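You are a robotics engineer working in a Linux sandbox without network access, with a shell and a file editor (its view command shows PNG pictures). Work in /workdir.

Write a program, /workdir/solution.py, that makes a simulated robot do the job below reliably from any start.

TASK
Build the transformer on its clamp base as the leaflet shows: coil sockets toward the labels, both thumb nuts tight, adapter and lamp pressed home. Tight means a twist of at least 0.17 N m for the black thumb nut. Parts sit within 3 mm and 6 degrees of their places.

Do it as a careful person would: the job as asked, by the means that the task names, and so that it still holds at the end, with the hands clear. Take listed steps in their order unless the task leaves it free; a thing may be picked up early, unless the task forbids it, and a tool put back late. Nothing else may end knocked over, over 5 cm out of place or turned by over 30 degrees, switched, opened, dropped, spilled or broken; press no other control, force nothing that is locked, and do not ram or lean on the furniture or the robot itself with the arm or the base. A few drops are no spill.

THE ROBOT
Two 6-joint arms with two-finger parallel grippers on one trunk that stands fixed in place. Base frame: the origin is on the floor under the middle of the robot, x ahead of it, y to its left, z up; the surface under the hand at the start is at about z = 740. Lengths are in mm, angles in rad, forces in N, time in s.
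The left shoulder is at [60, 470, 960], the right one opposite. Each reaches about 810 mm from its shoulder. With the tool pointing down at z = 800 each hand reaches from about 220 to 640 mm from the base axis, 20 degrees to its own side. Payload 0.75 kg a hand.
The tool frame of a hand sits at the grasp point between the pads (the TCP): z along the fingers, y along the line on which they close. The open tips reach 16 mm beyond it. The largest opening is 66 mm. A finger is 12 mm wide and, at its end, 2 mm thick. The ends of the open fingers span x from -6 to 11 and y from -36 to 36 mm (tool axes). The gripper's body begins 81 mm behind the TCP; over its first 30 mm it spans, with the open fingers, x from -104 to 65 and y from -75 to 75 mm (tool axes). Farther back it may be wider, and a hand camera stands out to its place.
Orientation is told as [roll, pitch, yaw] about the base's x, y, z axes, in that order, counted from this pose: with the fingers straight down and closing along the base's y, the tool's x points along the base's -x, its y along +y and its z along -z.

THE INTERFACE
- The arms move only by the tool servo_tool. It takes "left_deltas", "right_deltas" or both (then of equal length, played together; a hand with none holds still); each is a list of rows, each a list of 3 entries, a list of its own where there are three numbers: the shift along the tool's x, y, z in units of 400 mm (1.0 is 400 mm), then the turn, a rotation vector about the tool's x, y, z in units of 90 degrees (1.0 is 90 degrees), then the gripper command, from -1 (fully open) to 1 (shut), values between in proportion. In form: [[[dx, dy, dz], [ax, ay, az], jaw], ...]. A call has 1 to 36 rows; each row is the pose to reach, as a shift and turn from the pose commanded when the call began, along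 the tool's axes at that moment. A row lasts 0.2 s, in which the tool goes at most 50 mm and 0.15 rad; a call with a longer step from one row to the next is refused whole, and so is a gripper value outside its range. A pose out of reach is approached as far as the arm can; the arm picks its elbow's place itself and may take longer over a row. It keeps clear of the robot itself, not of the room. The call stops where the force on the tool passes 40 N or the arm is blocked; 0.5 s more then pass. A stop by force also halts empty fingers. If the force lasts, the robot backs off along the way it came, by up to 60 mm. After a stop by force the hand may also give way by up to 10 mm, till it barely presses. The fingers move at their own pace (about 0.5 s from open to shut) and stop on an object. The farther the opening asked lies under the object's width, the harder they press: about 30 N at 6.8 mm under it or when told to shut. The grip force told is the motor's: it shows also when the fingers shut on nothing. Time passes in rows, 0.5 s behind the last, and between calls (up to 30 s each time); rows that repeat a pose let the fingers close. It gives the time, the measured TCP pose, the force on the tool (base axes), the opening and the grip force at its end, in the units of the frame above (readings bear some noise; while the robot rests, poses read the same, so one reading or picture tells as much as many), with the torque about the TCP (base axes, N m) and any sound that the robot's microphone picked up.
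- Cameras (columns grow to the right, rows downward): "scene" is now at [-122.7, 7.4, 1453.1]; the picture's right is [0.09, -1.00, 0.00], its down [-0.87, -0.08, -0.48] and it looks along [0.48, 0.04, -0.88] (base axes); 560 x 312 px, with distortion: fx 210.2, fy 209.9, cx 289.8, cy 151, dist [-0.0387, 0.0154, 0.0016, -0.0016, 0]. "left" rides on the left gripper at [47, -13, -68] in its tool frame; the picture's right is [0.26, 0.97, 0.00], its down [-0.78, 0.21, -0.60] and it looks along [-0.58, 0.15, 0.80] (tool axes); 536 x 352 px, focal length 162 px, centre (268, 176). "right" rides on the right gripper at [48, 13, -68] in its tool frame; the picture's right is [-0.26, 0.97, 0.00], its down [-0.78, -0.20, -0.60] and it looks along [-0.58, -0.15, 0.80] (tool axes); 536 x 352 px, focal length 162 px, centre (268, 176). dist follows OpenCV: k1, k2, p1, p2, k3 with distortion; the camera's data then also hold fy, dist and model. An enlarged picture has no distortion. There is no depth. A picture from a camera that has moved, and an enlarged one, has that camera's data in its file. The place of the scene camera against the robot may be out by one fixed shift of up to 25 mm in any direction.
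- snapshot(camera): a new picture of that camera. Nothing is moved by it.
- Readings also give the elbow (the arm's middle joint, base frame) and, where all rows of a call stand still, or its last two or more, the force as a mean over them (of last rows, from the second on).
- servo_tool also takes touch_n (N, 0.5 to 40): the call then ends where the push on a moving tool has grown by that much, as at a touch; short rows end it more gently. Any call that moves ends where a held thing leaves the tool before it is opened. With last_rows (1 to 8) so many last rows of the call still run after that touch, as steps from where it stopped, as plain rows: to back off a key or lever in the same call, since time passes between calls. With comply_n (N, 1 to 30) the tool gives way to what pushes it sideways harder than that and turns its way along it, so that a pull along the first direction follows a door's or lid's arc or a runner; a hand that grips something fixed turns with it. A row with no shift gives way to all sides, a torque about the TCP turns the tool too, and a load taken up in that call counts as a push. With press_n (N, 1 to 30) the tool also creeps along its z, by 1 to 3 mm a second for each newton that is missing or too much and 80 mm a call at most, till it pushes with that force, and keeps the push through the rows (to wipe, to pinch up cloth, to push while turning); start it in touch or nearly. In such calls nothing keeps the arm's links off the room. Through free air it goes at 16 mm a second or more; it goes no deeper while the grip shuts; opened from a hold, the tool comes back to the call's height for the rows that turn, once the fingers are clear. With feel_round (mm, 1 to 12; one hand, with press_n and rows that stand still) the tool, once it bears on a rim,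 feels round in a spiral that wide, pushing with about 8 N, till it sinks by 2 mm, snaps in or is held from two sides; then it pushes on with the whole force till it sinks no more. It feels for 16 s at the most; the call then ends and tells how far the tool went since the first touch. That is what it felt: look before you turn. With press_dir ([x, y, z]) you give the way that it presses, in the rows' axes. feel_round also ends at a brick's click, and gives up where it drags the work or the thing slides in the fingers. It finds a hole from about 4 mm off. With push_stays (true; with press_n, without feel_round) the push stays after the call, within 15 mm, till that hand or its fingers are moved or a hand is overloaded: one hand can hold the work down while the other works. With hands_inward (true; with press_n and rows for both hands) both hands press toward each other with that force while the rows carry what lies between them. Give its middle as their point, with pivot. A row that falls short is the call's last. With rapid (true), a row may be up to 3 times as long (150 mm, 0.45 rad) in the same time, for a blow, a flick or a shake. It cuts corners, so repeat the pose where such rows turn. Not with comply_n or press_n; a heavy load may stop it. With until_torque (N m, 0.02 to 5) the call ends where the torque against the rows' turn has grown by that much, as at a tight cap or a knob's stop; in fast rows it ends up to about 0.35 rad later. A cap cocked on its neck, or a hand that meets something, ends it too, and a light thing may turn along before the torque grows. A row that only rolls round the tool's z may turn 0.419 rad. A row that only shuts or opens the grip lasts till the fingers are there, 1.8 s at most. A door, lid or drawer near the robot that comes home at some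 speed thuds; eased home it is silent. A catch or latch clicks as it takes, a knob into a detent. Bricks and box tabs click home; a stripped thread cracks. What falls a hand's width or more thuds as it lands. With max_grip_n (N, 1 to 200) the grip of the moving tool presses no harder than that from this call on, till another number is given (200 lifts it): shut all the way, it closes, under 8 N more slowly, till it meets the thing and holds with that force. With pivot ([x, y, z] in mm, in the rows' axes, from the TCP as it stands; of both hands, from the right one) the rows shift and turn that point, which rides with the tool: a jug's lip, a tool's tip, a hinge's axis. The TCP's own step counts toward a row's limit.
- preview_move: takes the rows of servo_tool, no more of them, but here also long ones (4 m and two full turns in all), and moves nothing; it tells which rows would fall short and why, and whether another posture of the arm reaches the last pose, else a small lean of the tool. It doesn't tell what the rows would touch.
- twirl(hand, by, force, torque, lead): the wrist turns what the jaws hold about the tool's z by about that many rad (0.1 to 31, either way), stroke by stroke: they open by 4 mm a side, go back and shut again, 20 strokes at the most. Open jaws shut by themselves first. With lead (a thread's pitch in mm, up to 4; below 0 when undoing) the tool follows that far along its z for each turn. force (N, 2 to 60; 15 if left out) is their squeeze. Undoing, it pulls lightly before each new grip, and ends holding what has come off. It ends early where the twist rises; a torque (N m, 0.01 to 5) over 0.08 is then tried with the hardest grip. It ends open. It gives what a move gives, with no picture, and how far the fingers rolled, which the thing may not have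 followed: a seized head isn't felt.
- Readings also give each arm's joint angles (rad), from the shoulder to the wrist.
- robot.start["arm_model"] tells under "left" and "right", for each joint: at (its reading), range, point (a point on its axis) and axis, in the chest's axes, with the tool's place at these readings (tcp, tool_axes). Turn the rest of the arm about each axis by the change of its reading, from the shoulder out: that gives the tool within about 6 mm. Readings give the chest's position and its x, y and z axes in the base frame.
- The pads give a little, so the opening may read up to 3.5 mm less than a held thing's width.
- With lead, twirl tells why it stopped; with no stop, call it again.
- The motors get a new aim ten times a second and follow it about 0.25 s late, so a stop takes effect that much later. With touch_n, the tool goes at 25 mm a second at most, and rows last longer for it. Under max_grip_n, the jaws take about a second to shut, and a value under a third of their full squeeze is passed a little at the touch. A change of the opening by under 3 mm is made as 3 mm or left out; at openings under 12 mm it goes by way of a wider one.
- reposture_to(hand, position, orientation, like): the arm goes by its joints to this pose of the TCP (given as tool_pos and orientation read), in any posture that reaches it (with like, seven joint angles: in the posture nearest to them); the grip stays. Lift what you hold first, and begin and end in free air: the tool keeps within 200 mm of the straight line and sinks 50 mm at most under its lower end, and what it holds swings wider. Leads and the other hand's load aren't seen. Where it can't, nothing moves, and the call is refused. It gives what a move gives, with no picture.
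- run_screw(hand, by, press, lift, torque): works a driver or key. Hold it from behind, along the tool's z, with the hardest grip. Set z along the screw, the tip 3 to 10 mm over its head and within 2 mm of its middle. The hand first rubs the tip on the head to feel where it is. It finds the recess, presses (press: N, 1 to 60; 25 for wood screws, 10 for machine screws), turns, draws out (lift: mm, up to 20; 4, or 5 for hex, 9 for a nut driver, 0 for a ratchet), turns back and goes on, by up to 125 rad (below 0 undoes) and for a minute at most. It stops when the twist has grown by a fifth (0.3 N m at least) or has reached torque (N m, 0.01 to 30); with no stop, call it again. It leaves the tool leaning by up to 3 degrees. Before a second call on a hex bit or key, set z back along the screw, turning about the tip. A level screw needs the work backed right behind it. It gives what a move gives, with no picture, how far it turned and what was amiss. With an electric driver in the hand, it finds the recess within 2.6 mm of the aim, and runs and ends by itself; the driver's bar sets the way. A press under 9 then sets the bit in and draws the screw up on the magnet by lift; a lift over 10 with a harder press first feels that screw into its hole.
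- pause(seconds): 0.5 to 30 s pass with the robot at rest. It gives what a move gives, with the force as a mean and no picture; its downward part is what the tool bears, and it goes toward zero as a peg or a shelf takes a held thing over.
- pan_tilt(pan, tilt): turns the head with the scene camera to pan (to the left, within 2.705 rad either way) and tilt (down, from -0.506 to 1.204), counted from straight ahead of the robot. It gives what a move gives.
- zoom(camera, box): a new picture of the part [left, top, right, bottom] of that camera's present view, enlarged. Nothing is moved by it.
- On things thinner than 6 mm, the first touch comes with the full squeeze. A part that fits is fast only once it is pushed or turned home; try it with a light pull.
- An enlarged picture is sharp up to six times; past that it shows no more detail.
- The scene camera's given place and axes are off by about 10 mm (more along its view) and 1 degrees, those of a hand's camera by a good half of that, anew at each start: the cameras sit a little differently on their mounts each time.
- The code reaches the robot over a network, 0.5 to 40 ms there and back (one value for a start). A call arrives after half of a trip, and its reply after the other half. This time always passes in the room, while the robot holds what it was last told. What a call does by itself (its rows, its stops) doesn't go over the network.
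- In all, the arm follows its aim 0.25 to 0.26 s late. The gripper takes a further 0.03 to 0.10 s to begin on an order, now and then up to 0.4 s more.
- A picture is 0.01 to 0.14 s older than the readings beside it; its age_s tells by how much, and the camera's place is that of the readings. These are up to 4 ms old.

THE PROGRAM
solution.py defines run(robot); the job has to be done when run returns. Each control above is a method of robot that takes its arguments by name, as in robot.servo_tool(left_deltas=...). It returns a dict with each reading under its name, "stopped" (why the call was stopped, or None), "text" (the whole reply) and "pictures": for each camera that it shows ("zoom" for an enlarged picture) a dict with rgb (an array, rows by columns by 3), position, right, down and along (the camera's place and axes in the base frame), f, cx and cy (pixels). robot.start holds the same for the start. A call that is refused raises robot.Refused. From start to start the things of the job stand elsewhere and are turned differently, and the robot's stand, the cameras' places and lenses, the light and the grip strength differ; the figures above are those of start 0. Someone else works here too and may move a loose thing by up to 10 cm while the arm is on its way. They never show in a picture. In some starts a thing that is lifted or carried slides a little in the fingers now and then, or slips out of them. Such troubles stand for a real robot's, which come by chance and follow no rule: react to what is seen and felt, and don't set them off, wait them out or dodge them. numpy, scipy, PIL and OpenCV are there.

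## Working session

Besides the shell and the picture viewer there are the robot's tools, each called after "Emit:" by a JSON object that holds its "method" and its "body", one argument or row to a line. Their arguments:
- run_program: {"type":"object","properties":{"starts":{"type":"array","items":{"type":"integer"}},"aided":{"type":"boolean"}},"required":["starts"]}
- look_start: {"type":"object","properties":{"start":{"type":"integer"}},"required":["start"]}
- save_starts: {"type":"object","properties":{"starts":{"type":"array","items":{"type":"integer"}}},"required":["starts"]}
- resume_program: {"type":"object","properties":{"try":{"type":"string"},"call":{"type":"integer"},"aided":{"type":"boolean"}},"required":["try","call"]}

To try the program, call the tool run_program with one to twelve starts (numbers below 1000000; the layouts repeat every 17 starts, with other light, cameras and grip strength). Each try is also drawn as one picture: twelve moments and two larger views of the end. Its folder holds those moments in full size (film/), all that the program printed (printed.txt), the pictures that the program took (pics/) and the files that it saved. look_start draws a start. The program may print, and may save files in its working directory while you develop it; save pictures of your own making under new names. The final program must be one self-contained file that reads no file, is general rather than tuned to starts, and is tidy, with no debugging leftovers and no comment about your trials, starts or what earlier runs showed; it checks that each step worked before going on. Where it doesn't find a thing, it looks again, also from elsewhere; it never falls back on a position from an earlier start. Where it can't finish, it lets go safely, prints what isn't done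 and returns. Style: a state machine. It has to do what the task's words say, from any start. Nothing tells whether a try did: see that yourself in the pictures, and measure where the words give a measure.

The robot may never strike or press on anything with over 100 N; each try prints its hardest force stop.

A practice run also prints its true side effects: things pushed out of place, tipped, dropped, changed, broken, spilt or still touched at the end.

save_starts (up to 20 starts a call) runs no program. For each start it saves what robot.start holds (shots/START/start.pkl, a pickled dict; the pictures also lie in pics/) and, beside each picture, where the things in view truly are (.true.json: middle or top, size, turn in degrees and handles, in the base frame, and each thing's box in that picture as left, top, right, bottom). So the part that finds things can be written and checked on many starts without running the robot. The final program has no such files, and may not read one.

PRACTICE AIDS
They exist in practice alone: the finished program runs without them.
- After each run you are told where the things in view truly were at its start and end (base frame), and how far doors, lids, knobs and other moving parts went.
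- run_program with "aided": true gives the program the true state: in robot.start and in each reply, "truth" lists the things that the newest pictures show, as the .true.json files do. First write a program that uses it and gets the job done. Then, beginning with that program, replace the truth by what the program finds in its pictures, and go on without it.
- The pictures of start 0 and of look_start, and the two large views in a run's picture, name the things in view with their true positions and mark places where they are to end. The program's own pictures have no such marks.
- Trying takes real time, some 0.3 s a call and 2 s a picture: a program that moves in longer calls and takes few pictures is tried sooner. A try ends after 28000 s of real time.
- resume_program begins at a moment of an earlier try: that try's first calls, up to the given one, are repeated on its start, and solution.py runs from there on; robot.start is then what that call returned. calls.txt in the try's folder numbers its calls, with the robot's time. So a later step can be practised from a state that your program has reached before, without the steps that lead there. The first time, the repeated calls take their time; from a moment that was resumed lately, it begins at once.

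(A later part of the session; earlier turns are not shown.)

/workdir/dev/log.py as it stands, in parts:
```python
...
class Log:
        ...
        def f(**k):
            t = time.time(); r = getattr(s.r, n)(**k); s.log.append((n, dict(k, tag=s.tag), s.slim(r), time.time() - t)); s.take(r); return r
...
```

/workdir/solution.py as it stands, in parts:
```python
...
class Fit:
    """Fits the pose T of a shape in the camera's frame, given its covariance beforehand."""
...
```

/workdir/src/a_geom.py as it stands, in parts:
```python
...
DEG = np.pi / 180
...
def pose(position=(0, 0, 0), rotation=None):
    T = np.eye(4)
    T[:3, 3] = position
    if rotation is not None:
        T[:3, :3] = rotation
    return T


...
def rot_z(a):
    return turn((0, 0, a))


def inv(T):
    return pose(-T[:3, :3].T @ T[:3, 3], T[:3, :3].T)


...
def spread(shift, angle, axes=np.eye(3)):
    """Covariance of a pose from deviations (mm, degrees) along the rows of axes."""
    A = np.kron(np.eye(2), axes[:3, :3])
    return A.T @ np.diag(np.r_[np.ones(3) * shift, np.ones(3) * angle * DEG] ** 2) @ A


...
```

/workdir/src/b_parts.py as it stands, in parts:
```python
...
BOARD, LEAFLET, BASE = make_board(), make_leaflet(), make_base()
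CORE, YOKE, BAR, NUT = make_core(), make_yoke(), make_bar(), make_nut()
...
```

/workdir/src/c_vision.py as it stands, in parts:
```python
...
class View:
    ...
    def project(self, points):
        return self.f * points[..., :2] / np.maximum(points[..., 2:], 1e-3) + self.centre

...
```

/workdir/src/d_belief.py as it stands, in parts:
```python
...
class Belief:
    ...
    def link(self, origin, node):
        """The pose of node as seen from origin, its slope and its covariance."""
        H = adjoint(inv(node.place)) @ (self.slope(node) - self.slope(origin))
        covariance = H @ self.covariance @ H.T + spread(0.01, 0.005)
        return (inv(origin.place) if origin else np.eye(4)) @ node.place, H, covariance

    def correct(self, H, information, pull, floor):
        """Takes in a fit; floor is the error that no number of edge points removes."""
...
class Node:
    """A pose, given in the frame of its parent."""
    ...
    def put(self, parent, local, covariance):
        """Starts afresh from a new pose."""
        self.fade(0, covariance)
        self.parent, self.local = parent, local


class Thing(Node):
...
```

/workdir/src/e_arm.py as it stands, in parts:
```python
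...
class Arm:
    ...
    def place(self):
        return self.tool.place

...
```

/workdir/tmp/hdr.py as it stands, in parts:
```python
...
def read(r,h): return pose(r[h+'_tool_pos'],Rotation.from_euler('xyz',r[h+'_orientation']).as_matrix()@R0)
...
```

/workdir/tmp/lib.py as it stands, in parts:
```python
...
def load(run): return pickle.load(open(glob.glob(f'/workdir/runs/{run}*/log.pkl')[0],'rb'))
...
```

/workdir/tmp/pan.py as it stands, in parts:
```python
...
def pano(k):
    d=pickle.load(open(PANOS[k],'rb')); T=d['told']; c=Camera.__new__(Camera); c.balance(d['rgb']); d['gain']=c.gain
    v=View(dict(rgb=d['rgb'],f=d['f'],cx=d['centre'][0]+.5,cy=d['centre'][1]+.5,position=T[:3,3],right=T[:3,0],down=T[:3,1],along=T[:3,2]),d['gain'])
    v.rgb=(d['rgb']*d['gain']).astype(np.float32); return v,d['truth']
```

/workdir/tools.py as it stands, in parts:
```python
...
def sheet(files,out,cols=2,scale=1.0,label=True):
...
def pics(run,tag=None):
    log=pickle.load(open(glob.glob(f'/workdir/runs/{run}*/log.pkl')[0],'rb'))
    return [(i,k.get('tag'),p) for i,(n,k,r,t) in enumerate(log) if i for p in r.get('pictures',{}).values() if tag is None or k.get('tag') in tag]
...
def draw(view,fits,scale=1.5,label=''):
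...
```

```bash
cd /workdir && cat src/f_plan.py; cat tmp/tdet.py; cat tmp/tplan.py; cat exp/e5.py; cat dev/log.py; cat build.sh; cat tools.py; cat tmp/lib.py tmp/pan.py
```

```text
# ---------------------------------------------------------------------------
# Free space, as a map of heights
# ---------------------------------------------------------------------------

class Ground:
    """The height of the table and the things on it, for each square mm."""

    CORNER, SIZE = np.array([100, -620]), np.array([800, 1280])
    ROBOT_PLATFORM = 165, 835.0

    def __init__(self, things):
        self.heights = np.full(self.SIZE, TABLE_TOP, np.float32)
        self.heights[:self.ROBOT_PLATFORM[0] - self.CORNER[0]] = self.ROBOT_PLATFORM[1]
        for thing in things:
            for solid in thing.shape.solids:
                self._raise(solid, thing.place)

    def _raise(self, solid, T):
        corners = self.cell(apply(T, solid.corners))
        (x0, y0), (x1, y1) = corners.min(0), corners.max(0) + 1
        x, y = np.arange(x0, x1)[:, None] + self.CORNER[0], np.arange(y0, y1) + self.CORNER[1]
        top, bottom = np.inf, -np.inf
        for a, b, c, d in solid.planes @ inv(T):
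            level = -(a * x + b * y + d) / (max(c, 1e-6) if c >= 0 else min(c, -1e-6))
            top, bottom = (np.minimum(top, level), bottom) if c >= 0 else (top, np.maximum(bottom, level))
        patch = self.heights[x0:x1, y0:y1]
        np.maximum(patch, np.where(top > bottom, top, 0), out=patch)

    def cell(self, points):
        return np.clip((points[..., :2] - self.CORNER + 0.5).astype(np.int32), 0, self.SIZE - 1)

    def under(self, points):
        cell = self.cell(points)
        return self.heights[cell[..., 0], cell[..., 1]]

    def settle(self, kind, T):
        """The pose in which a thing dropped at T comes to rest, and whether it lies flat there."""
        for _ in range(3):
            points, centre = apply(T, kind.skin), apply(T, kind.balance)
            floor = self.under(points)
            if np.ptp(floor) < 0.5 and _ == 0:
                return shifted(T, UP * (floor - points[:, 2]).max()), True
            levers = np.c_[np.ones(len(points)), (points - centre)[:, :2]]
            lift, a, b = linprog([1, 0, 0], -levers, points[:, 2] - floor, bounds=[(None, None)] + [(-0.15, 0.15)] * 2).x
            T = pose(centre + lift * UP, turn((b, -a, 0))) @ pose(-centre) @ T
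        return T, False


class Space(Ground):
    """The ground grown by several margins, to test points for the room they have."""

    ROOMS = np.array([1, 3, 6, 9, 12, 18, 36, 48, 60, 72])

    def __init__(self, things):
        super().__init__(things)
        grown, layers = self.heights, []
        cross, square = (cv2.getStructuringElement(shape, (3, 3)) for shape in (cv2.MORPH_CROSS, cv2.MORPH_RECT))
        for room in range(1, self.ROOMS[-1] + 1):
            grown = cv2.dilate(grown, square) + 1 if room % 3 == 1 else np.maximum(cv2.dilate(grown, cross), grown + 1)
            if room in self.ROOMS:
                layers.append((grown * 16).astype(np.int16))
        self.layers = np.stack(layers).ravel()

    def cramped(self, points, room, wider=0):
        """Which points have less than their room; wider goes that many layers further."""
        layer = np.clip(np.searchsorted(self.ROOMS, room) + wider, 0, len(self.ROOMS) - 1)
        cell = self.cell(points)
        return self.layers[(layer * self.SIZE[0] + cell[..., 0]) * self.SIZE[1] + cell[..., 1]] > 16 * points[..., 2]


def carried(T, points):
    """The points of a body at each of the poses T."""
    return points.astype(np.float32) @ np.swapaxes(T[:, :3, :3], 1, 2).astype(np.float32) + T[:, None, :3, 3].astype(np.float32)


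def body(arm, q, opening):
    """Points on the hand and along the forearm for each of the postures, and the room they need."""
    T, elbow, wrist, _ = chain(q)
    skin, room = hand_skin(arm.side, 2 * round(opening / 2 + 0.3))
    hand = carried(arm.root.place @ T, np.vstack([skin, [(0, 0, -150), (0, 0, -175)]]))
    forearm = apply(arm.root.place, wrist[:, None] + np.linspace(0, 1, 8)[:, None] * (elbow - wrist)[:, None])
    return np.concatenate([hand, forearm.astype(np.float32)], 1), np.r_[room, 36, 36, np.full(8, 48)]


def posture_costs(space, arm, T, opening, lift):
    """What it costs to stand at each tool pose and to rise from it by lift; infinite if that cannot be."""
    q, raised = arm.posture_for(T), T.copy()
    raised[:, 2, 3] += lift
    above = arm.posture_for(raised)
    cost = np.maximum(strain(q), strain(above)) + np.where(np.abs(q - above).max(1) < 0.7, 0, np.inf)
    possible = np.flatnonzero(np.isfinite(cost))
    for batch in np.array_split(possible, len(possible) // 1000 + 1):
        points, room = body(arm, q[batch], opening)
        hit = space.cramped(points, room).any(1)
        cost[batch[hit]] = np.inf
        points = points[~hit]
        cost[batch[~hit]] += 0.1 * np.sqrt(space.cramped(points, room, 1).sum(1)) + 0.04 * np.sqrt(space.cramped(points, room, 2).sum(1))
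    return cost


# ---------------------------------------------------------------------------
# Paths through free space
# ---------------------------------------------------------------------------

def raised(arm, q, height):
    """The posture with the hand higher up, drawn in toward the shoulder where it must be."""
    T = shifted(forward(q), height * UP)
    wrist = T[:3, 3] - HAND_LENGTH * T[:3, 2]
    limit = np.sqrt(max(max(585, norm(chain(q)[2])) ** 2 - wrist[2] ** 2, 1))
    T[:2, 3] -= unit(wrist[:2]) * max(norm(wrist[:2]) - limit, 0)
    return np.clip(inverse(T), np.minimum(LOWEST, q), np.maximum(HIGHEST, q))


def plan_path(space, arm, goal):
    """Waypoints from the arm's posture to goal that keep the hand and its load clear."""
    start = arm.posture
    load = apply(arm.load.local, arm.load.kind.skin) if arm.load else np.zeros((0, 3))

    def crowding(a, b):
        """For postures from a to b: whether the arm is cramped, and whether it is near anything."""
        q = np.linspace(a, b, int(norm((b - a) * (600, 600, 450, 230, 230, 120)) / 6) + 2)
        points, room = body(arm, q, arm.opening)
        points = np.concatenate([points, carried(arm.root.place @ forward(q), load)], 1)
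        room = np.r_[room, np.ones(len(load))]
        return space.cramped(points, room, -1).any(1), space.cramped(points, np.maximum(room + 6, 12)).any(1)

    def exits(q):
        """Lists of waypoints that lead from q into the open."""
        found = [] if crowding(q, q)[1][0] else [[q]]
        way = [q]
        for height in (25, 55, 95, 145, 205):
            way = way + [raised(arm, q, height)]
            hit, near = crowding(way[-2], way[-1])
            if hit[2:].any():
                break
            if not near[-1]:
                straight = not crowding(q, way[-1])[0][2:].any() and height < 60
                found.append([q, way[-1]] if straight else [q, way[1], way[-1]] if len(way) < 5 else [q, way[2], way[-1]])
        return found

    def length(way):
        return sum(norm((b - a) * (500, 500, 300, 200, 200, 120)) + 40 for a, b in zip(way, way[1:]))

    pairs = sorted(itertools.product(exits(start), exits(goal)), key=lambda p: length(p[0] + p[1][::-1]))
    random = np.random.default_rng(0)
    for out, into in pairs:
        if not crowding(out[-1], into[-1])[1].any():
            return out[1:] + into[::-1]
    for attempt in range(300 if pairs else 0):
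        out, into = pairs[random.integers(len(pairs))]
        detour = random.normal((0, -0.3, 0.15, 0, 0, 0), (0.2, 0.25, 0.25, 0.4, 0.4, 0.5)) * (0.5 + attempt / 100)
        via = np.clip((out[-1] + into[-1]) / 2 + detour, LOWEST + 0.1, HIGHEST - 0.1)
        if not crowding(out[-1], via)[1].any() and not crowding(via, into[-1])[1].any():
            return out[1:] + [via] + into[::-1]
    raise Setback(f"no free path for the {arm.side} arm")


# ---------------------------------------------------------------------------
# Choosing a grasp, and where to set a part down if one grasp cannot do it all
# ---------------------------------------------------------------------------

GRASP_PLAY, RELEASE_PLAY = 10.0, 6.0


class Grasps:
    """All the ways to hold a kind of part: tool poses in the part's frame."""

    def __init__(self, kind):
        rows = []
        for point, axis, width, cost in kind.grips:
            first = unit(np.cross(axis, UP if abs(axis[2]) < 0.5 else X_AXIS))
            for angle, side, depth in itertools.product(np.arange(48) * 7.5 * DEG, SIDES, (6.5, 3.0)):
                z, y = turn(angle * axis) @ first, side * axis
                R = np.c_[np.cross(y, z), y, z]
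                rows.append((pose(point + R @ (depth * UP - FINGERTIP), R), point, width, cost + (6.5 - depth) / 7))
        self.kind, self._usable = kind, {}
        self.tool, self.point, self.width, self.cost = map(np.array, zip(*rows))

    def usable(self, up):
        """The grasps that can be taken from above while the part's direction up is up, and their costs."""
        key = tuple(np.round(up, 2) + 0.0)
        if key not in self._usable:
            axis, upright = self.tool[:, :3, 1], -self.tool[:, :3, 2] @ up
            index = np.flatnonzero((np.abs(axis @ up) < 0.5) & (upright > 0.2))
            index = index[[self._fits(i, up) for i in index]] if len(index) else index
            twist = (np.cross(self.kind.balance - self.point[index], up) * axis[index]).sum(1) * self.kind.weight
            cost = self.cost[index] + 0.7 * (1 - upright[index]) + (twist / 70) ** 2 + 4 * (axis[index] @ up) ** 2
            self._usable[key] = index, cost
        return self._usable[key]

    def _fits(self, i, up):
        skin, room = hand_skin("left", self.width[i])
        points = apply(self.tool[i], skin)
        rise = unit(up - (up @ self.tool[i, :3, 1]) * self.tool[i, :3, 1])
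        points = np.vstack([points + height * rise for height in (0, 15, 35)])
        near = np.linalg.norm(points - self.kind.shape.middle, axis=1) < self.kind.shape.radius + 6
        return (self.kind.shape.gap(points[near]) > np.tile(np.where(room > 3, 5, -0.1), 3)[near]).all()


grasps_of = functools.lru_cache(Grasps)


def hold_costs(space, arms, kind, places, play, lift, wanted=None):
    """Costs, for each place, of each pair of an arm and a grasp."""
    grasps = grasps_of(kind)
    usable = [grasps.usable(T[2, :3]) for T in places]
    at = np.concatenate([np.full(len(index), k) for k, (index, _) in enumerate(usable)])
    index, own = (np.concatenate(column) for column in zip(*usable))
    costs = np.full((len(places), len(arms), len(grasps.tool)), np.inf, np.float32)
    for (a, arm), width in itertools.product(enumerate(arms), set(grasps.width)):
        some = (grasps.width[index] == width) & (True if wanted is None else wanted[a, index])
        T = np.asarray(places)[at[some]] @ grasps.tool[index[some]]
        costs[at[some], a, index[some]] = own[some] + posture_costs(space, arm, T, width + play, lift)
    return costs


def nearest_twin(kind, R, to):
    """The turn R or one that looks the same, whichever tips the part least from the turn to."""
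    return max((R @ twin for twin in kind.twins), key=lambda other: other[2] @ to[2] + 0.01 * np.trace(other.T @ to))


def resting_places(space, kind, turns):
    """Poses in which the part can be set down on free patches of the board."""
    free = (np.abs(space.heights - BOARD_TOP) < 0.3).astype(np.uint8)
    room = cv2.distanceTransform(free, cv2.DIST_L2, 3)[::5, ::5]
    cells = np.stack(np.indices(room.shape), -1) * 5 + space.CORNER
    farthest = np.max([np.linalg.norm(cells - shoulder[:2], axis=2) for shoulder in SHOULDERS.values()], 0)
    merit = np.where(room > 12, np.minimum(room, 45) - farthest / 6, -np.inf)
    places = []
    for _ in range(14):
        if not np.isfinite(merit.max()):
            break
        spot = cells[np.unravel_index(merit.argmax(), merit.shape)]
        merit[np.linalg.norm(cells - spot, axis=2) < 22 + len(places) / len(turns) / 3] = -np.inf
        for R, yaw in itertools.product(turns, np.arange(18) * 20 * DEG):
            R = rot_z(yaw) @ R
            T = pose(np.r_[spot - (R @ kind.shape.middle)[:2], BOARD_TOP - (kind.skin @ R[2]).min()], R)
            skin = apply(T, kind.skin)
            if space.under(skin).min() > BOARD_TOP - 1 and not space.cramped(skin * (1, 1, 0) + (BOARD_TOP + 7) * UP, 6).any():
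                places.append(T)
    return places


class Transfer:
    """One pick and place: who takes the part how, and where it goes (None: to its goal)."""

    def __init__(self, arm, grasp, width, rest, twin):
        self.arm, self.grasp, self.width, self.rest, self.twin = arm, grasp, width, rest, twin


def plan_transfer(space, arms, step):
    """The first transfer of the cheapest chain that brings the step's part to its goal."""
    kind, now, regrasp = step.part.kind, step.part.place, 2.5
    grasps = grasps_of(kind)
    taking = hold_costs(space, arms, kind, [now], GRASP_PLAY, 40)[0] + step.grudges(grasps, arms)
    goals = [step.goal @ pose(rotation=twin) for twin in kind.twins]
    ending = hold_costs(space, arms, kind, goals, RELEASE_PLAY, step.depth + 14)
    ending += np.array([step.awkwardness(goal @ grasps.tool) for goal in goals])[:, None]
    to_go = ending.min(0)
    total = taking + to_go
    a, g = np.unravel_index(total.argmin(), total.shape)
    best, transfer = total[a, g], Transfer(arms[a], grasps.tool[g], grasps.width[g], None, kind.twins[ending[:, a, g].argmin()])
    if best < taking.min() + to_go.min() + regrasp or np.isinf(taking.min() + to_go.min()):
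        return transfer if np.isfinite(best) else None

    turns = [nearest_twin(kind, R, now[:3, :3]) for R in kind.rests]
    nearest = max(range(len(turns)), key=lambda k: turns[k][2] @ now[2, :3])
    for chosen, wanted in (([turns[k] for k in {0, nearest}], np.isfinite(taking) | np.isfinite(to_go)), (turns, None)):
        places = resting_places(space, kind, chosen)
        if not places:
            continue
        holding = hold_costs(space, arms, kind, places, GRASP_PLAY, 40, wanted)
        onward = to_go
        for _ in range(1 if wanted is not None else 3):
            from_place = (holding + onward).min((1, 2)) + regrasp
            setting_down = holding + from_place[:, None, None]
            onward = np.minimum(to_go, setting_down.min(0))
        total = taking + setting_down
        p, a, g = np.unravel_index(total.argmin(), total.shape)
        if total[p, a, g] < best:
            return Transfer(arms[a], grasps.tool[g], grasps.width[g], places[p], None)
        if np.isfinite(best):
            return transfer
    return None
exec(open('/workdir/tmp/pan.py').read())
KINDS=[('transformer kit board',BOARD),('transformer leaflet',LEAFLET),('clamp base',BASE),('red coil',RED_COIL),('blue coil',BLUE_COIL),('clamp bar',BAR),('horseshoe core',CORE),('iron yoke',YOKE),('white lamp module',LAMP),('coax adapter',ADAPTER),('black thumb nut',NUT),('black thumb nut',NUT)]
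FLOOR=spread(0.2,0.2)
def detect(k):
    v,truth=pano(k); B=Belief(); cam=Node(B,None,v.told,spread(12,1.2)); known=[]; fits=[]; out=[]
    for name,kind in KINDS:
        t0=time.time(); th=Thing(B,name,kind); eye=cam.place
        bl=[(o.shape,inv(eye)@o.place,1.0) for o in known if o.kind is not BOARD]
        S=Search(v,eye,kind,Ground([o for o in known if o.kind is not LEAFLET]),bl)
        fav=[(known[0].place@s,spread(1,1)) for s in HOLDER_SLOTS] if kind in(ADAPTER,LAMP) else []
        r=S.best(B.link(None,cam)[2] if kind is BOARD else spread(.5,.05),fav)
        if r[1] is None: out.append((name,0,None,0)); continue
        th.put(None,r[1],r[2]); T,H,C=B.link(cam,th); f=Fit(v,kind.shape,T,C,bl); B.correct(H,f.information,f.pull,FLOOR)
        known.append(th); fits.append(f); out.append((name,r[0],th,f.support))
    base=known[2].place; tb=[t for t in truth if t['name']=='transformer kit board'] or [t for t in json.load(open(f'shots/{k}/pics/000_scene.true.json'))['things'] if t['name']=='transformer kit board']
    E=pose(np.r_[tb[0]['centre'][:2],749],rot_z(-90*DEG)); b=known[0].place
    if b[1,0]>0: b=b@pose(rotation=rot_z(np.pi))
    E=E@inv(b); txt=''
    tt=json.load(open(f'shots/{k}/pics/000_scene.true.json'))['things']
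    for name,rate,th,sup in out:
        c=[t for t in tt if t['name']==name]; txt+=f' {name.split()[-1][:3]} {rate:.1f}'
        if th and c:
            T=E@th.place; m=apply(T,th.shape.middle); t=min(c,key=lambda t:norm(m-t['centre'])); d=norm(m-t['centre'])
            tilt=np.arccos(T[2,2])/DEG
            txt+=f'/{d:.0f}'+(f'!t{tilt:.0f}:{t["tilt"]}' if abs(tilt-t['tilt'])>4 and th.kind is not YOKE else '')
    print(k,txt,flush=True)
    pickle.dump([(th.name,E@th.place) for th in known],open(f'tmp/found{k}.pkl','wb'))
    return v,fits
if __name__=='__main__':
    ims=[]
    for k in map(int,sys.argv[1:]):
        t0=time.time(); v,fits=detect(k); ims.append(draw(v,fits,1.0)[:620,150:1400])
    print(time.time()-t0); sheet(ims,'tmp/a.png',1,1.0)
import time,json,pickle,sys
for f in 'a_geom b_parts c_vision d_belief e_arm f_plan'.split(): exec(compile(open(f'/workdir/src/{f}.py').read(),f,'exec'))
np.set_printoptions(precision=2,suppress=True,linewidth=200)
class Step:
    def __init__(s,part,base,off,depth): s.part,s.depth=part,depth; s.goal=base.place@pose(off)
    def grudges(s,g,a): return 0
    def awkwardness(s,T):
        if s.part.kind is NUT: lean=np.arccos(np.clip(-T[:,2,2],-1,1))/DEG; return np.where(lean<16,lean/5,np.inf)
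        return np.zeros(len(T))
NAMES={'horseshoe core':CORE,'iron yoke':YOKE,'clamp bar':BAR,'blue coil':BLUE_COIL,'red coil':RED_COIL,'black thumb nut':NUT,'coax adapter':ADAPTER,'white lamp module':LAMP,'clamp base':BASE,'transformer kit board':BOARD,'transformer leaflet':LEAFLET}
def layout(s,flip=1):
    st=pickle.load(open(f'shots/{s}/start.pkl','rb')); rb=type('R',(),dict(start=st)); B=Belief(); arms=[Arm(rb,h,B) for h in('left','right')]
    th=[]
    for t in json.load(open(f'shots/{s}/pics/000_scene.true.json'))['things']:
        if t['name'] not in NAMES: continue
        k=NAMES[t['name']]; x=Thing(B,t['name'],k); R=rot_z(t['yaw']*DEG)@(rot_x(flip*90*DEG) if t['tilt']>45 else LEVEL)
        x.local=pose(t['centre']-R@k.shape.middle,R); th.append(x)
        if k is BOARD: x.local[2,3]=749
        if k is BASE: x.local[2,3]=749
    G=Ground([t for t in th if t.kind is BOARD])
    for t in th:
        if t.kind not in (BOARD,BASE,LEAFLET) and not (t.kind is ADAPTER and t.local[2,2]>.9): t.local=G.settle(t.kind,t.local)[0]
    return arms,th
if __name__=='__main__':
  for s in map(int,sys.argv[2:]):
    arms,th=layout(s,int(sys.argv[1])); get=lambda k:[t for t in th if t.kind is k]; base=get(BASE)[0]; nuts=sorted(get(NUT),key=lambda t:-t.place[1,3])
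    steps=[Step(get(CORE)[0],base,(0,0,47),19),Step(get(BLUE_COIL)[0],base,(-35,0,54),50),Step(get(RED_COIL)[0],base,(35,0,54),50),Step(get(YOKE)[0],base,(0,0,92),0),Step(get(BAR)[0],base,(0,0,108),25),Step(nuts[0],base,(-82,0,121),15),Step(nuts[1],base,(82,0,121),15),Step(get(ADAPTER)[0],base,(-35,-36.5,65.5),15),Step(get(LAMP)[0],base,(35,-36.5,65.5),15)]
    out=[];t0=time.time()
    for st in steps:
        txt=st.part.name.split()[-1][:4]+':'
        for k in range(4):
            sp=Space([t for t in th if t is not st.part]); tr=plan_transfer(sp,arms,st)
            if tr is None: txt+='FAIL'; break
            A=st.part.place@tr.grasp; st.part.local=tr.rest if tr.rest is not None else st.goal@pose(rotation=tr.twin); Z=st.part.place@tr.grasp
            f=lambda T:'%d%s'%(np.arccos(min(1,-T[2,2]))/DEG,'^' if T[2,0]>.05 else 'v' if T[2,0]<-.05 else '')
            txt+=tr.arm.side[0].upper()+f(A)+'>'+f(Z)+' '
            if tr.rest is None: break
        st.part.local=st.goal; out.append(txt)
    print(s,round(time.time()-t0),'s',' '.join(out),flush=True)
def run(robot):
    rb = Log(robot)
    try:
        B = Belief(); arms = [Arm(rb, h, B) for h in ('left', 'right')]
        for a in arms:
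            a.take_over(); out = [(a.goal - a.reading(a.reply)) * 1000]
            q = a.posture_for(pose((300, SHOULDERS[a.side][1], 1080), TOOL_DOWN)); a.travel([q])
            out.append((a.goal - a.reading(a.reply)) * 1000); print(a.side, *[o.round().astype(int) for o in out])
        rb.pan_tilt(pan=0.0, tilt=0.85)
        p = rb.snapshot(camera='scene')['pictures']['scene']
        cam = Camera(rb, 'scene', Node(B, None, View(p).told, spread(12, 1.2)))
        g = cam.gain; cam.gain = np.ones(3)
        pts = np.array([(x, y, z) for x, z in ((190, 740), (740, 900)) for y in (-450, 490)])
        v = cam.panorama(pts, 1150)
        pickle.dump(dict(rgb=v.rgb.round().astype(np.uint8), f=v.f, centre=v.centre, told=v.told, gain=g, truth=rb.last_truth), open('pano.pkl', 'wb'))
    finally:
        rb.save()


# ---- dev only ----
import pickle, time, os, traceback
np.set_printoptions(precision=2, suppress=True, linewidth=200)
class Log:
    def __init__(s, robot):
        s.r = robot; s.start = robot.start; s.Refused = robot.Refused; s.log = [('start', {}, s.slim(robot.start), 0)]; s.tag = None
        s.truth = {}; s.take(robot.start); s.clock = 0
    def take(s, r):
        s.clock = r.get('clock', s.__dict__.get('clock', 0))
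        if r.get('truth'): s.last_truth = r['truth']
    def slim(s, r):
        r = dict(r); r['pictures'] = {c: {k: v for k, v in p.items() if k != 'rgb'} for c, p in r.get('pictures', {}).items()}; return r
    def __getattr__(s, n):
        if n in ('last_truth',): raise AttributeError(n)
        def f(**k):
            t = time.time(); r = getattr(s.r, n)(**k); s.log.append((n, dict(k, tag=s.tag), s.slim(r), time.time() - t)); s.take(r); return r
        return f
    def save(s): pickle.dump(s.log, open('log.pkl', 'wb'))
#!/bin/bash
# usage: build.sh [extra files]
cd /workdir && cat src/*.py "$@" > solution.py && python -m py_compile solution.py && wc -l solution.py
import cv2,numpy as np,sys
def sheet(files,out,cols=2,scale=1.0,label=True):
    ims=[]
    for f in files:
        im=cv2.imread(f) if isinstance(f,str) else f
        if scale!=1: im=cv2.resize(im,None,fx=scale,fy=scale,interpolation=cv2.INTER_CUBIC if scale>1 else cv2.INTER_AREA)
        if label and isinstance(f,str): cv2.putText(im,f.split('/')[-1][:-4],(4,14),0,0.45,(0,255,255),1)
        ims.append(im)
    h=max(i.shape[0] for i in ims); w=max(i.shape[1] for i in ims)
    rows=(len(ims)+cols-1)//cols
    S=np.zeros((rows*h,cols*w,3),np.uint8)
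    for k,i in enumerate(ims):
        S[k//cols*h:k//cols*h+i.shape[0],k%cols*w:k%cols*w+i.shape[1]]=i
    cv2.imwrite(out,S)
if __name__=='__main__':
    sheet(sys.argv[4:],sys.argv[1],int(sys.argv[2]),float(sys.argv[3]))
import pickle,glob
def pics(run,tag=None):
    log=pickle.load(open(glob.glob(f'/workdir/runs/{run}*/log.pkl')[0],'rb'))
    return [(i,k.get('tag'),p) for i,(n,k,r,t) in enumerate(log) if i for p in r.get('pictures',{}).values() if tag is None or k.get('tag') in tag]
def show(run,tag,cols=3,scale=1.0):
    ims=[]
    for i,t,p in pics(run,tag):
        im=p['rgb'][...,::-1].copy(); cv2.putText(im,f'{i} {t}',(4,14),0,0.5,(0,255,255),1); ims.append(im)
    sheet(ims,'/workdir/tmp/a.png',cols,scale)
def draw(view,fits,scale=1.5,label=''):
    im=cv2.resize(np.clip(view.rgb,0,255).astype(np.uint8)[...,::-1],None,fx=scale,fy=scale,interpolation=cv2.INTER_CUBIC).copy()
    for f in fits:
        if not hasattr(f,'edge'): continue
        P=view.project(f.edge.local@f.T[:3,:3].T+f.T[:3,3])
        for p,w in zip(P,f.weight):
            x,y=((p+.5)*scale-.5).round().astype(int)
            cv2.rectangle(im,(x,y),(x+1,y+1),(0,255,0) if w>.5 else (255,0,255),-1)
    cv2.putText(im,label,(4,14),0,0.5,(0,255,255),1)
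    return im
import sys,time,pickle,glob,json; sys.path.insert(0,'/workdir')
for f in sorted(glob.glob('/workdir/src/*.py')): exec(compile(open(f).read(),f,'exec'))
from tools import *
np.set_printoptions(precision=2,suppress=True,linewidth=200)
def load(run): return pickle.load(open(glob.glob(f'/workdir/runs/{run}*/log.pkl')[0],'rb'))
def told(r,h): return pose(np.array(r[h+'_tool_pos'])-SHOULDERS[h],Rotation.from_euler('xyz',r[h+'_orientation']).as_matrix()@TOOL_DOWN)
def qread(r,h):
    m=-1 if h=='left' else 1
    return np.delete(r[h+'_joint angles'],2)*(m,1,1,m,1,m)
exec(open('/workdir/tmp/lib.py').read())
PANOS=sorted(glob.glob('/workdir/runs/01[023]_*/pano.pkl'),key=lambda f:int(f.split('start')[1].split('/')[0])%17)
def pano(k):
    d=pickle.load(open(PANOS[k],'rb')); T=d['told']; c=Camera.__new__(Camera); c.balance(d['rgb']); d['gain']=c.gain
    v=View(dict(rgb=d['rgb'],f=d['f'],cx=d['centre'][0]+.5,cy=d['centre'][1]+.5,position=T[:3,3],right=T[:3,0],down=T[:3,1],along=T[:3,2]),d['gain'])
    v.rgb=(d['rgb']*d['gain']).astype(np.float32); return v,d['truth']
```

```bash
cd /workdir && rm -f tmp/a.png && cat > tmp/v1.py <<'E'
exec(open('/workdir/tmp/pan.py').read())
ims=[]
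for k in map(int,sys.argv[1:]):
    v,t=pano(k); ims.append(np.clip(v.rgb,0,255).astype(np.uint8)[:640,100:1400,::-1])
sheet(ims,'tmp/a.png',1,1.0)
E
python tmp/v1.py 0 2; cat shots/0/pics/000_scene.true.json | python -c "
import json,sys
for t in json.load(sys.stdin)['things']: print({k:v for k,v in t.items() if k!='box'})"
```

```text
{'name': 'horseshoe core', 'centre': [450.0, 265.0, 784.0], 'size': [90.0, 20.0, 70.0], 'yaw': -90.0, 'tilt': 0, 'foot_top_z': [749.0, 819.0]}
{'name': 'iron yoke', 'centre': [334.0, 255.0, 759.0], 'size': [90.0, 20.0, 20.0], 'yaw': 29.0, 'tilt': 0, 'foot_top_z': [749.0, 769.0]}
{'name': 'clamp bar', 'centre': [522.0, 265.0, 764.0], 'size': [184.0, 22.0, 10.0], 'yaw': -90.0, 'tilt': 0, 'foot_top_z': [759.0, 769.0]}
{'name': 'blue coil', 'centre': [432.0, -180.0, 771.0], 'size': [46.0, 71.0, 44.0], 'yaw': -90.0, 'tilt': 0, 'foot_top_z': [749.0, 793.0]}
{'name': 'red coil', 'centre': [437.0, -98.0, 771.0], 'size': [46.0, 71.0, 44.0], 'yaw': 81.0, 'tilt': 0, 'foot_top_z': [749.0, 793.0]}
{'name': 'black thumb nut', 'centre': [324.0, -232.0, 756.0], 'size': [25.0, 25.0, 15.0], 'yaw': 83.0, 'tilt': 0, 'foot_top_z': [749.0, 764.0]}
{'name': 'black thumb nut', 'centre': [345.0, -170.0, 756.0], 'size': [25.0, 25.0, 15.0], 'yaw': 90.0, 'tilt': 0, 'foot_top_z': [749.0, 764.0]}
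{'name': 'coax adapter', 'centre': [478.0, -247.0, 755.0], 'size': [34.0, 17.0, 51.0], 'yaw': -67.0, 'tilt': 98, 'foot_top_z': [738.0, 773.0]}
{'name': 'white lamp module', 'centre': [302.0, -26.0, 757.0], 'size': [34.0, 17.0, 55.0], 'yaw': 141.0, 'tilt': 90, 'foot_top_z': [749.0, 766.0]}
{'name': 'clamp base', 'centre': [445.0, 70.0, 813.0], 'size': [200.0, 104.0, 128.0], 'yaw': -90.0, 'tilt': 0, 'foot_top_z': [749.0, 877.0]}
{'name': 'transformer kit board', 'centre': [435.0, 70.0, 754.0], 'size': [620.0, 270.0, 29.0], 'yaw': -90.0, 'tilt': 0, 'foot_top_z': [740.0, 769.0]}
{'name': 'transformer leaflet', 'centre': [729.0, 134.0, 873.0], 'size': [420.0, 193.0, 265.0], 'yaw': -87.0, 'tilt': 0, 'foot_top_z': [740.0, 1005.0]}
```

View /workdir/tmp/a.png

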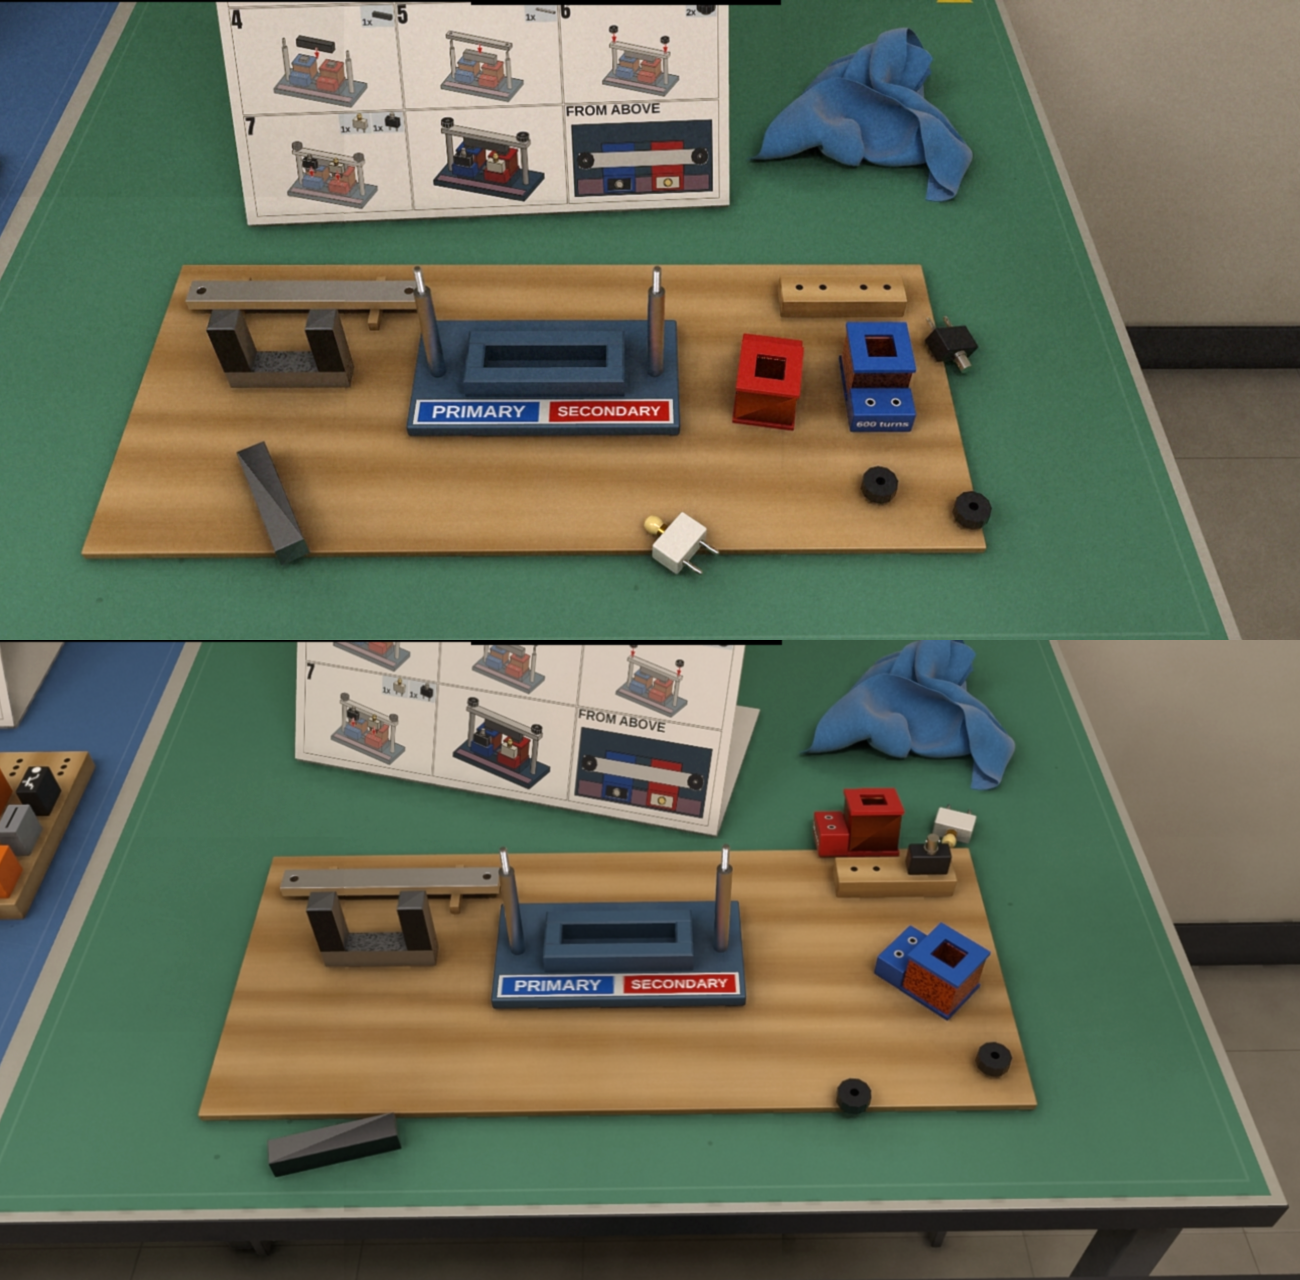

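```bash
cd /workdir && rm -f tmp/a.png && cat > tmp/v2.py <<'E'
exec(open('/workdir/tmp/pan.py').read())
ims=[]
for k in map(int,sys.argv[1:]):
    v,truth=pano(k); B=Belief(); cam=Node(B,None,v.told,spread(12,1.2))
    tt=json.load(open(f'shots/{k}/pics/000_scene.true.json'))['things']
    for nm,kind,z in(('transformer kit board',BOARD,749),('clamp base',BASE,749)):
        t=[t for t in tt if t['name']==nm][0]; th=Thing(B,nm,kind); th.put(None,pose(np.r_[t['centre'][:2],z],rot_z(t['yaw']*DEG)),spread(.3,.1))
        T,H,C=B.link(cam,th); f=Fit(v,kind.shape,T,C,[]); B.correct(H,f.information,f.pull,spread(.2,.2))
    for t in tt:
        if 'nut' in t['name']:
            T=inv(cam.place)@pose(np.array(t['centre'])+(0,0,.5)); f=Fit(v,NUT.shape,T,spread((1,1,.3),.5))
            c=v.project(T[:3,3]).astype(int); im=draw(v,[f],5.0); 
            ims.append(im[(c[1]-30)*5:(c[1]+30)*5,(c[0]-30)*5:(c[0]+30)*5]); print(k,t['centre'],t['tilt'],(cam.place@f.T)[:3,3],round(f.support,2))
sheet(ims,'tmp/a.png',4,1.0)
E
python tmp/v2.py 0 2 7 5
```

```text
0 [324.0, -232.0, 756.0] 0 [ 323.22 -232.05  756.45] 0.61
0 [345.0, -170.0, 756.0] 0 [ 344.23 -170.05  756.45] 0.57
2 [353.0, -153.0, 756.0] 0 [ 352.28 -153.32  756.46] 0.66
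2 [384.0, -262.0, 756.0] 0 [ 383.67 -262.46  756.49] 0.58
7 [569.0, -143.0, 756.0] 0 [ 568.83 -143.43  756.49] 0.63
7 [345.0, -170.0, 756.0] 0 [ 344.34 -170.25  756.47] 0.59
5 [504.0, -50.0, 756.0] 0 [503.57 -50.41 756.47] 0.56
5 [295.0, -120.0, 756.0] 0 [ 294.15 -120.37  756.46] 0.6
```

View /workdir/tmp/a.png

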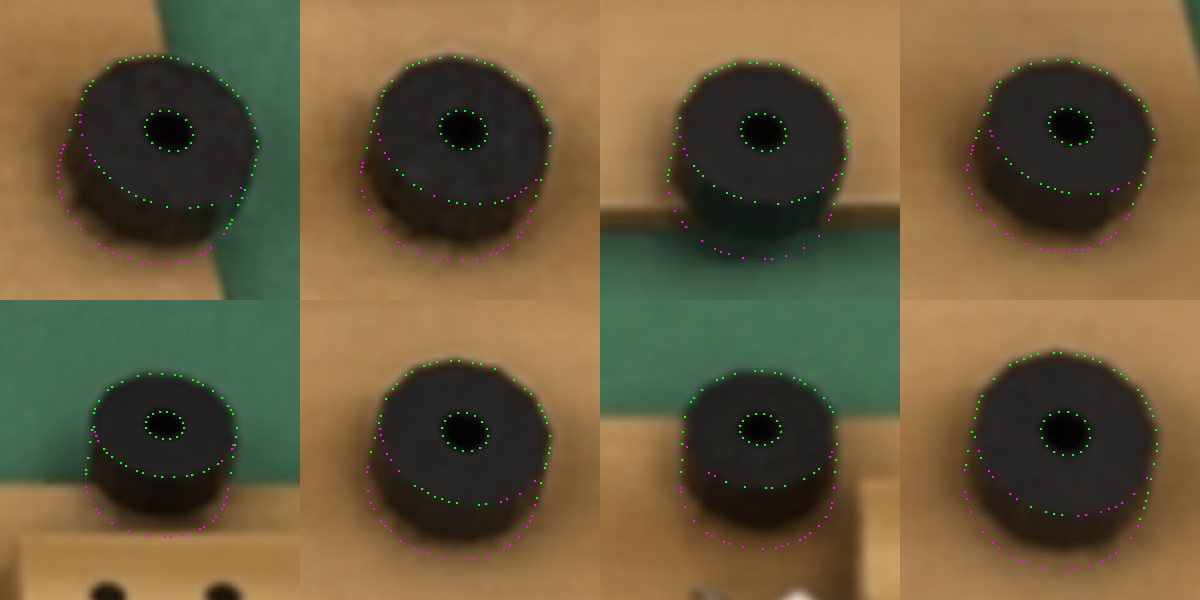

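```bash
cd /workdir && ls runs; python - <<'E'
import sys; sys.path.insert(0,'/workdir')
from tools import *
for run in ('003','004','005','006'):
    try:
        P=pics(run); print(run,[(i,t) for i,t,p in P if 'rgb' in p])
    except Exception as e: print(run,e)
E
ls runs/003*/pics runs/001*/pics runs/002*/pics 2>/dev/null | head -80
```

```text
002_start1
003_start0
004_start0
005_start0
006_start14
007_start10
007_start3
007_start7
008_start0
008_start4
008_start8
009_start0
009_start4
010_start0
010_start1
011_start0
012_start19
012_start20
012_start21
012_start22
012_start23
012_start24
012_start25
012_start26
013_start27
013_start28
013_start29
013_start30
013_start31
013_start32
013_start33
014_start23
014_start28
015_start28
016_start2
017_start2
018_start2
018_start28
019_start28
003 list index out of range
004 list index out of range
005 []
006 [(4, None), (5, 'scene'), (6, 'scene'), (7, 'scene'), (8, 'scene'), (10, 'blue'), (12, 'blue'), (14, 'blue'), (16, 'adapter'), (18, 'adapter'), (20, 'adapter'), (22, 'nut'), (24, 'nut'), (26, 'nut'), (28, 'lamp'), (30, 'lamp'), (32, 'lamp'), (35, 'base'), (37, 'base'), (39, 'post'), (41, 'post'), (45, 'core'), (47, 'core'), (49, 'bar'), (51, 'bar'), (53, 'yoke'), (56, 'fing'), (58, 'fing'), (60, 'fing'), (62, 'fing')]
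runs/002_start1/pics:
000_left.json
000_left.png
000_right.json
000_right.png
000_scene.json
000_scene.png

runs/003_start0/pics:
000_left.json
000_left.png
000_right.json
000_right.png
000_scene.json
000_scene.png
001_zoom.json
001_zoom.png
002_zoom.json
002_zoom.png
003_zoom.json
003_zoom.png
004_zoom.json
004_zoom.png
005_zoom.json
005_zoom.png
006_zoom.json
006_zoom.png
007_zoom.json
007_zoom.png
008_left.json
008_left.png
```

```bash
cd /workdir && rm -f tmp/a.png && python - <<'E'
import sys; sys.path.insert(0,'/workdir')
from tools import *
P=[p['rgb'][...,::-1] for i,t,p in pics('006',['nut'])]
P=[np.clip(255*(p/255.)**0.6,0,255).astype(np.uint8) for p in P]
import glob
L=[cv2.imread(f) for f in sorted(glob.glob('runs/003_start0/pics/00[1-3]_zoom.png'))]
sheet(P+L,'tmp/a.png',3,0.8)
E
```

```text
(no output)
```

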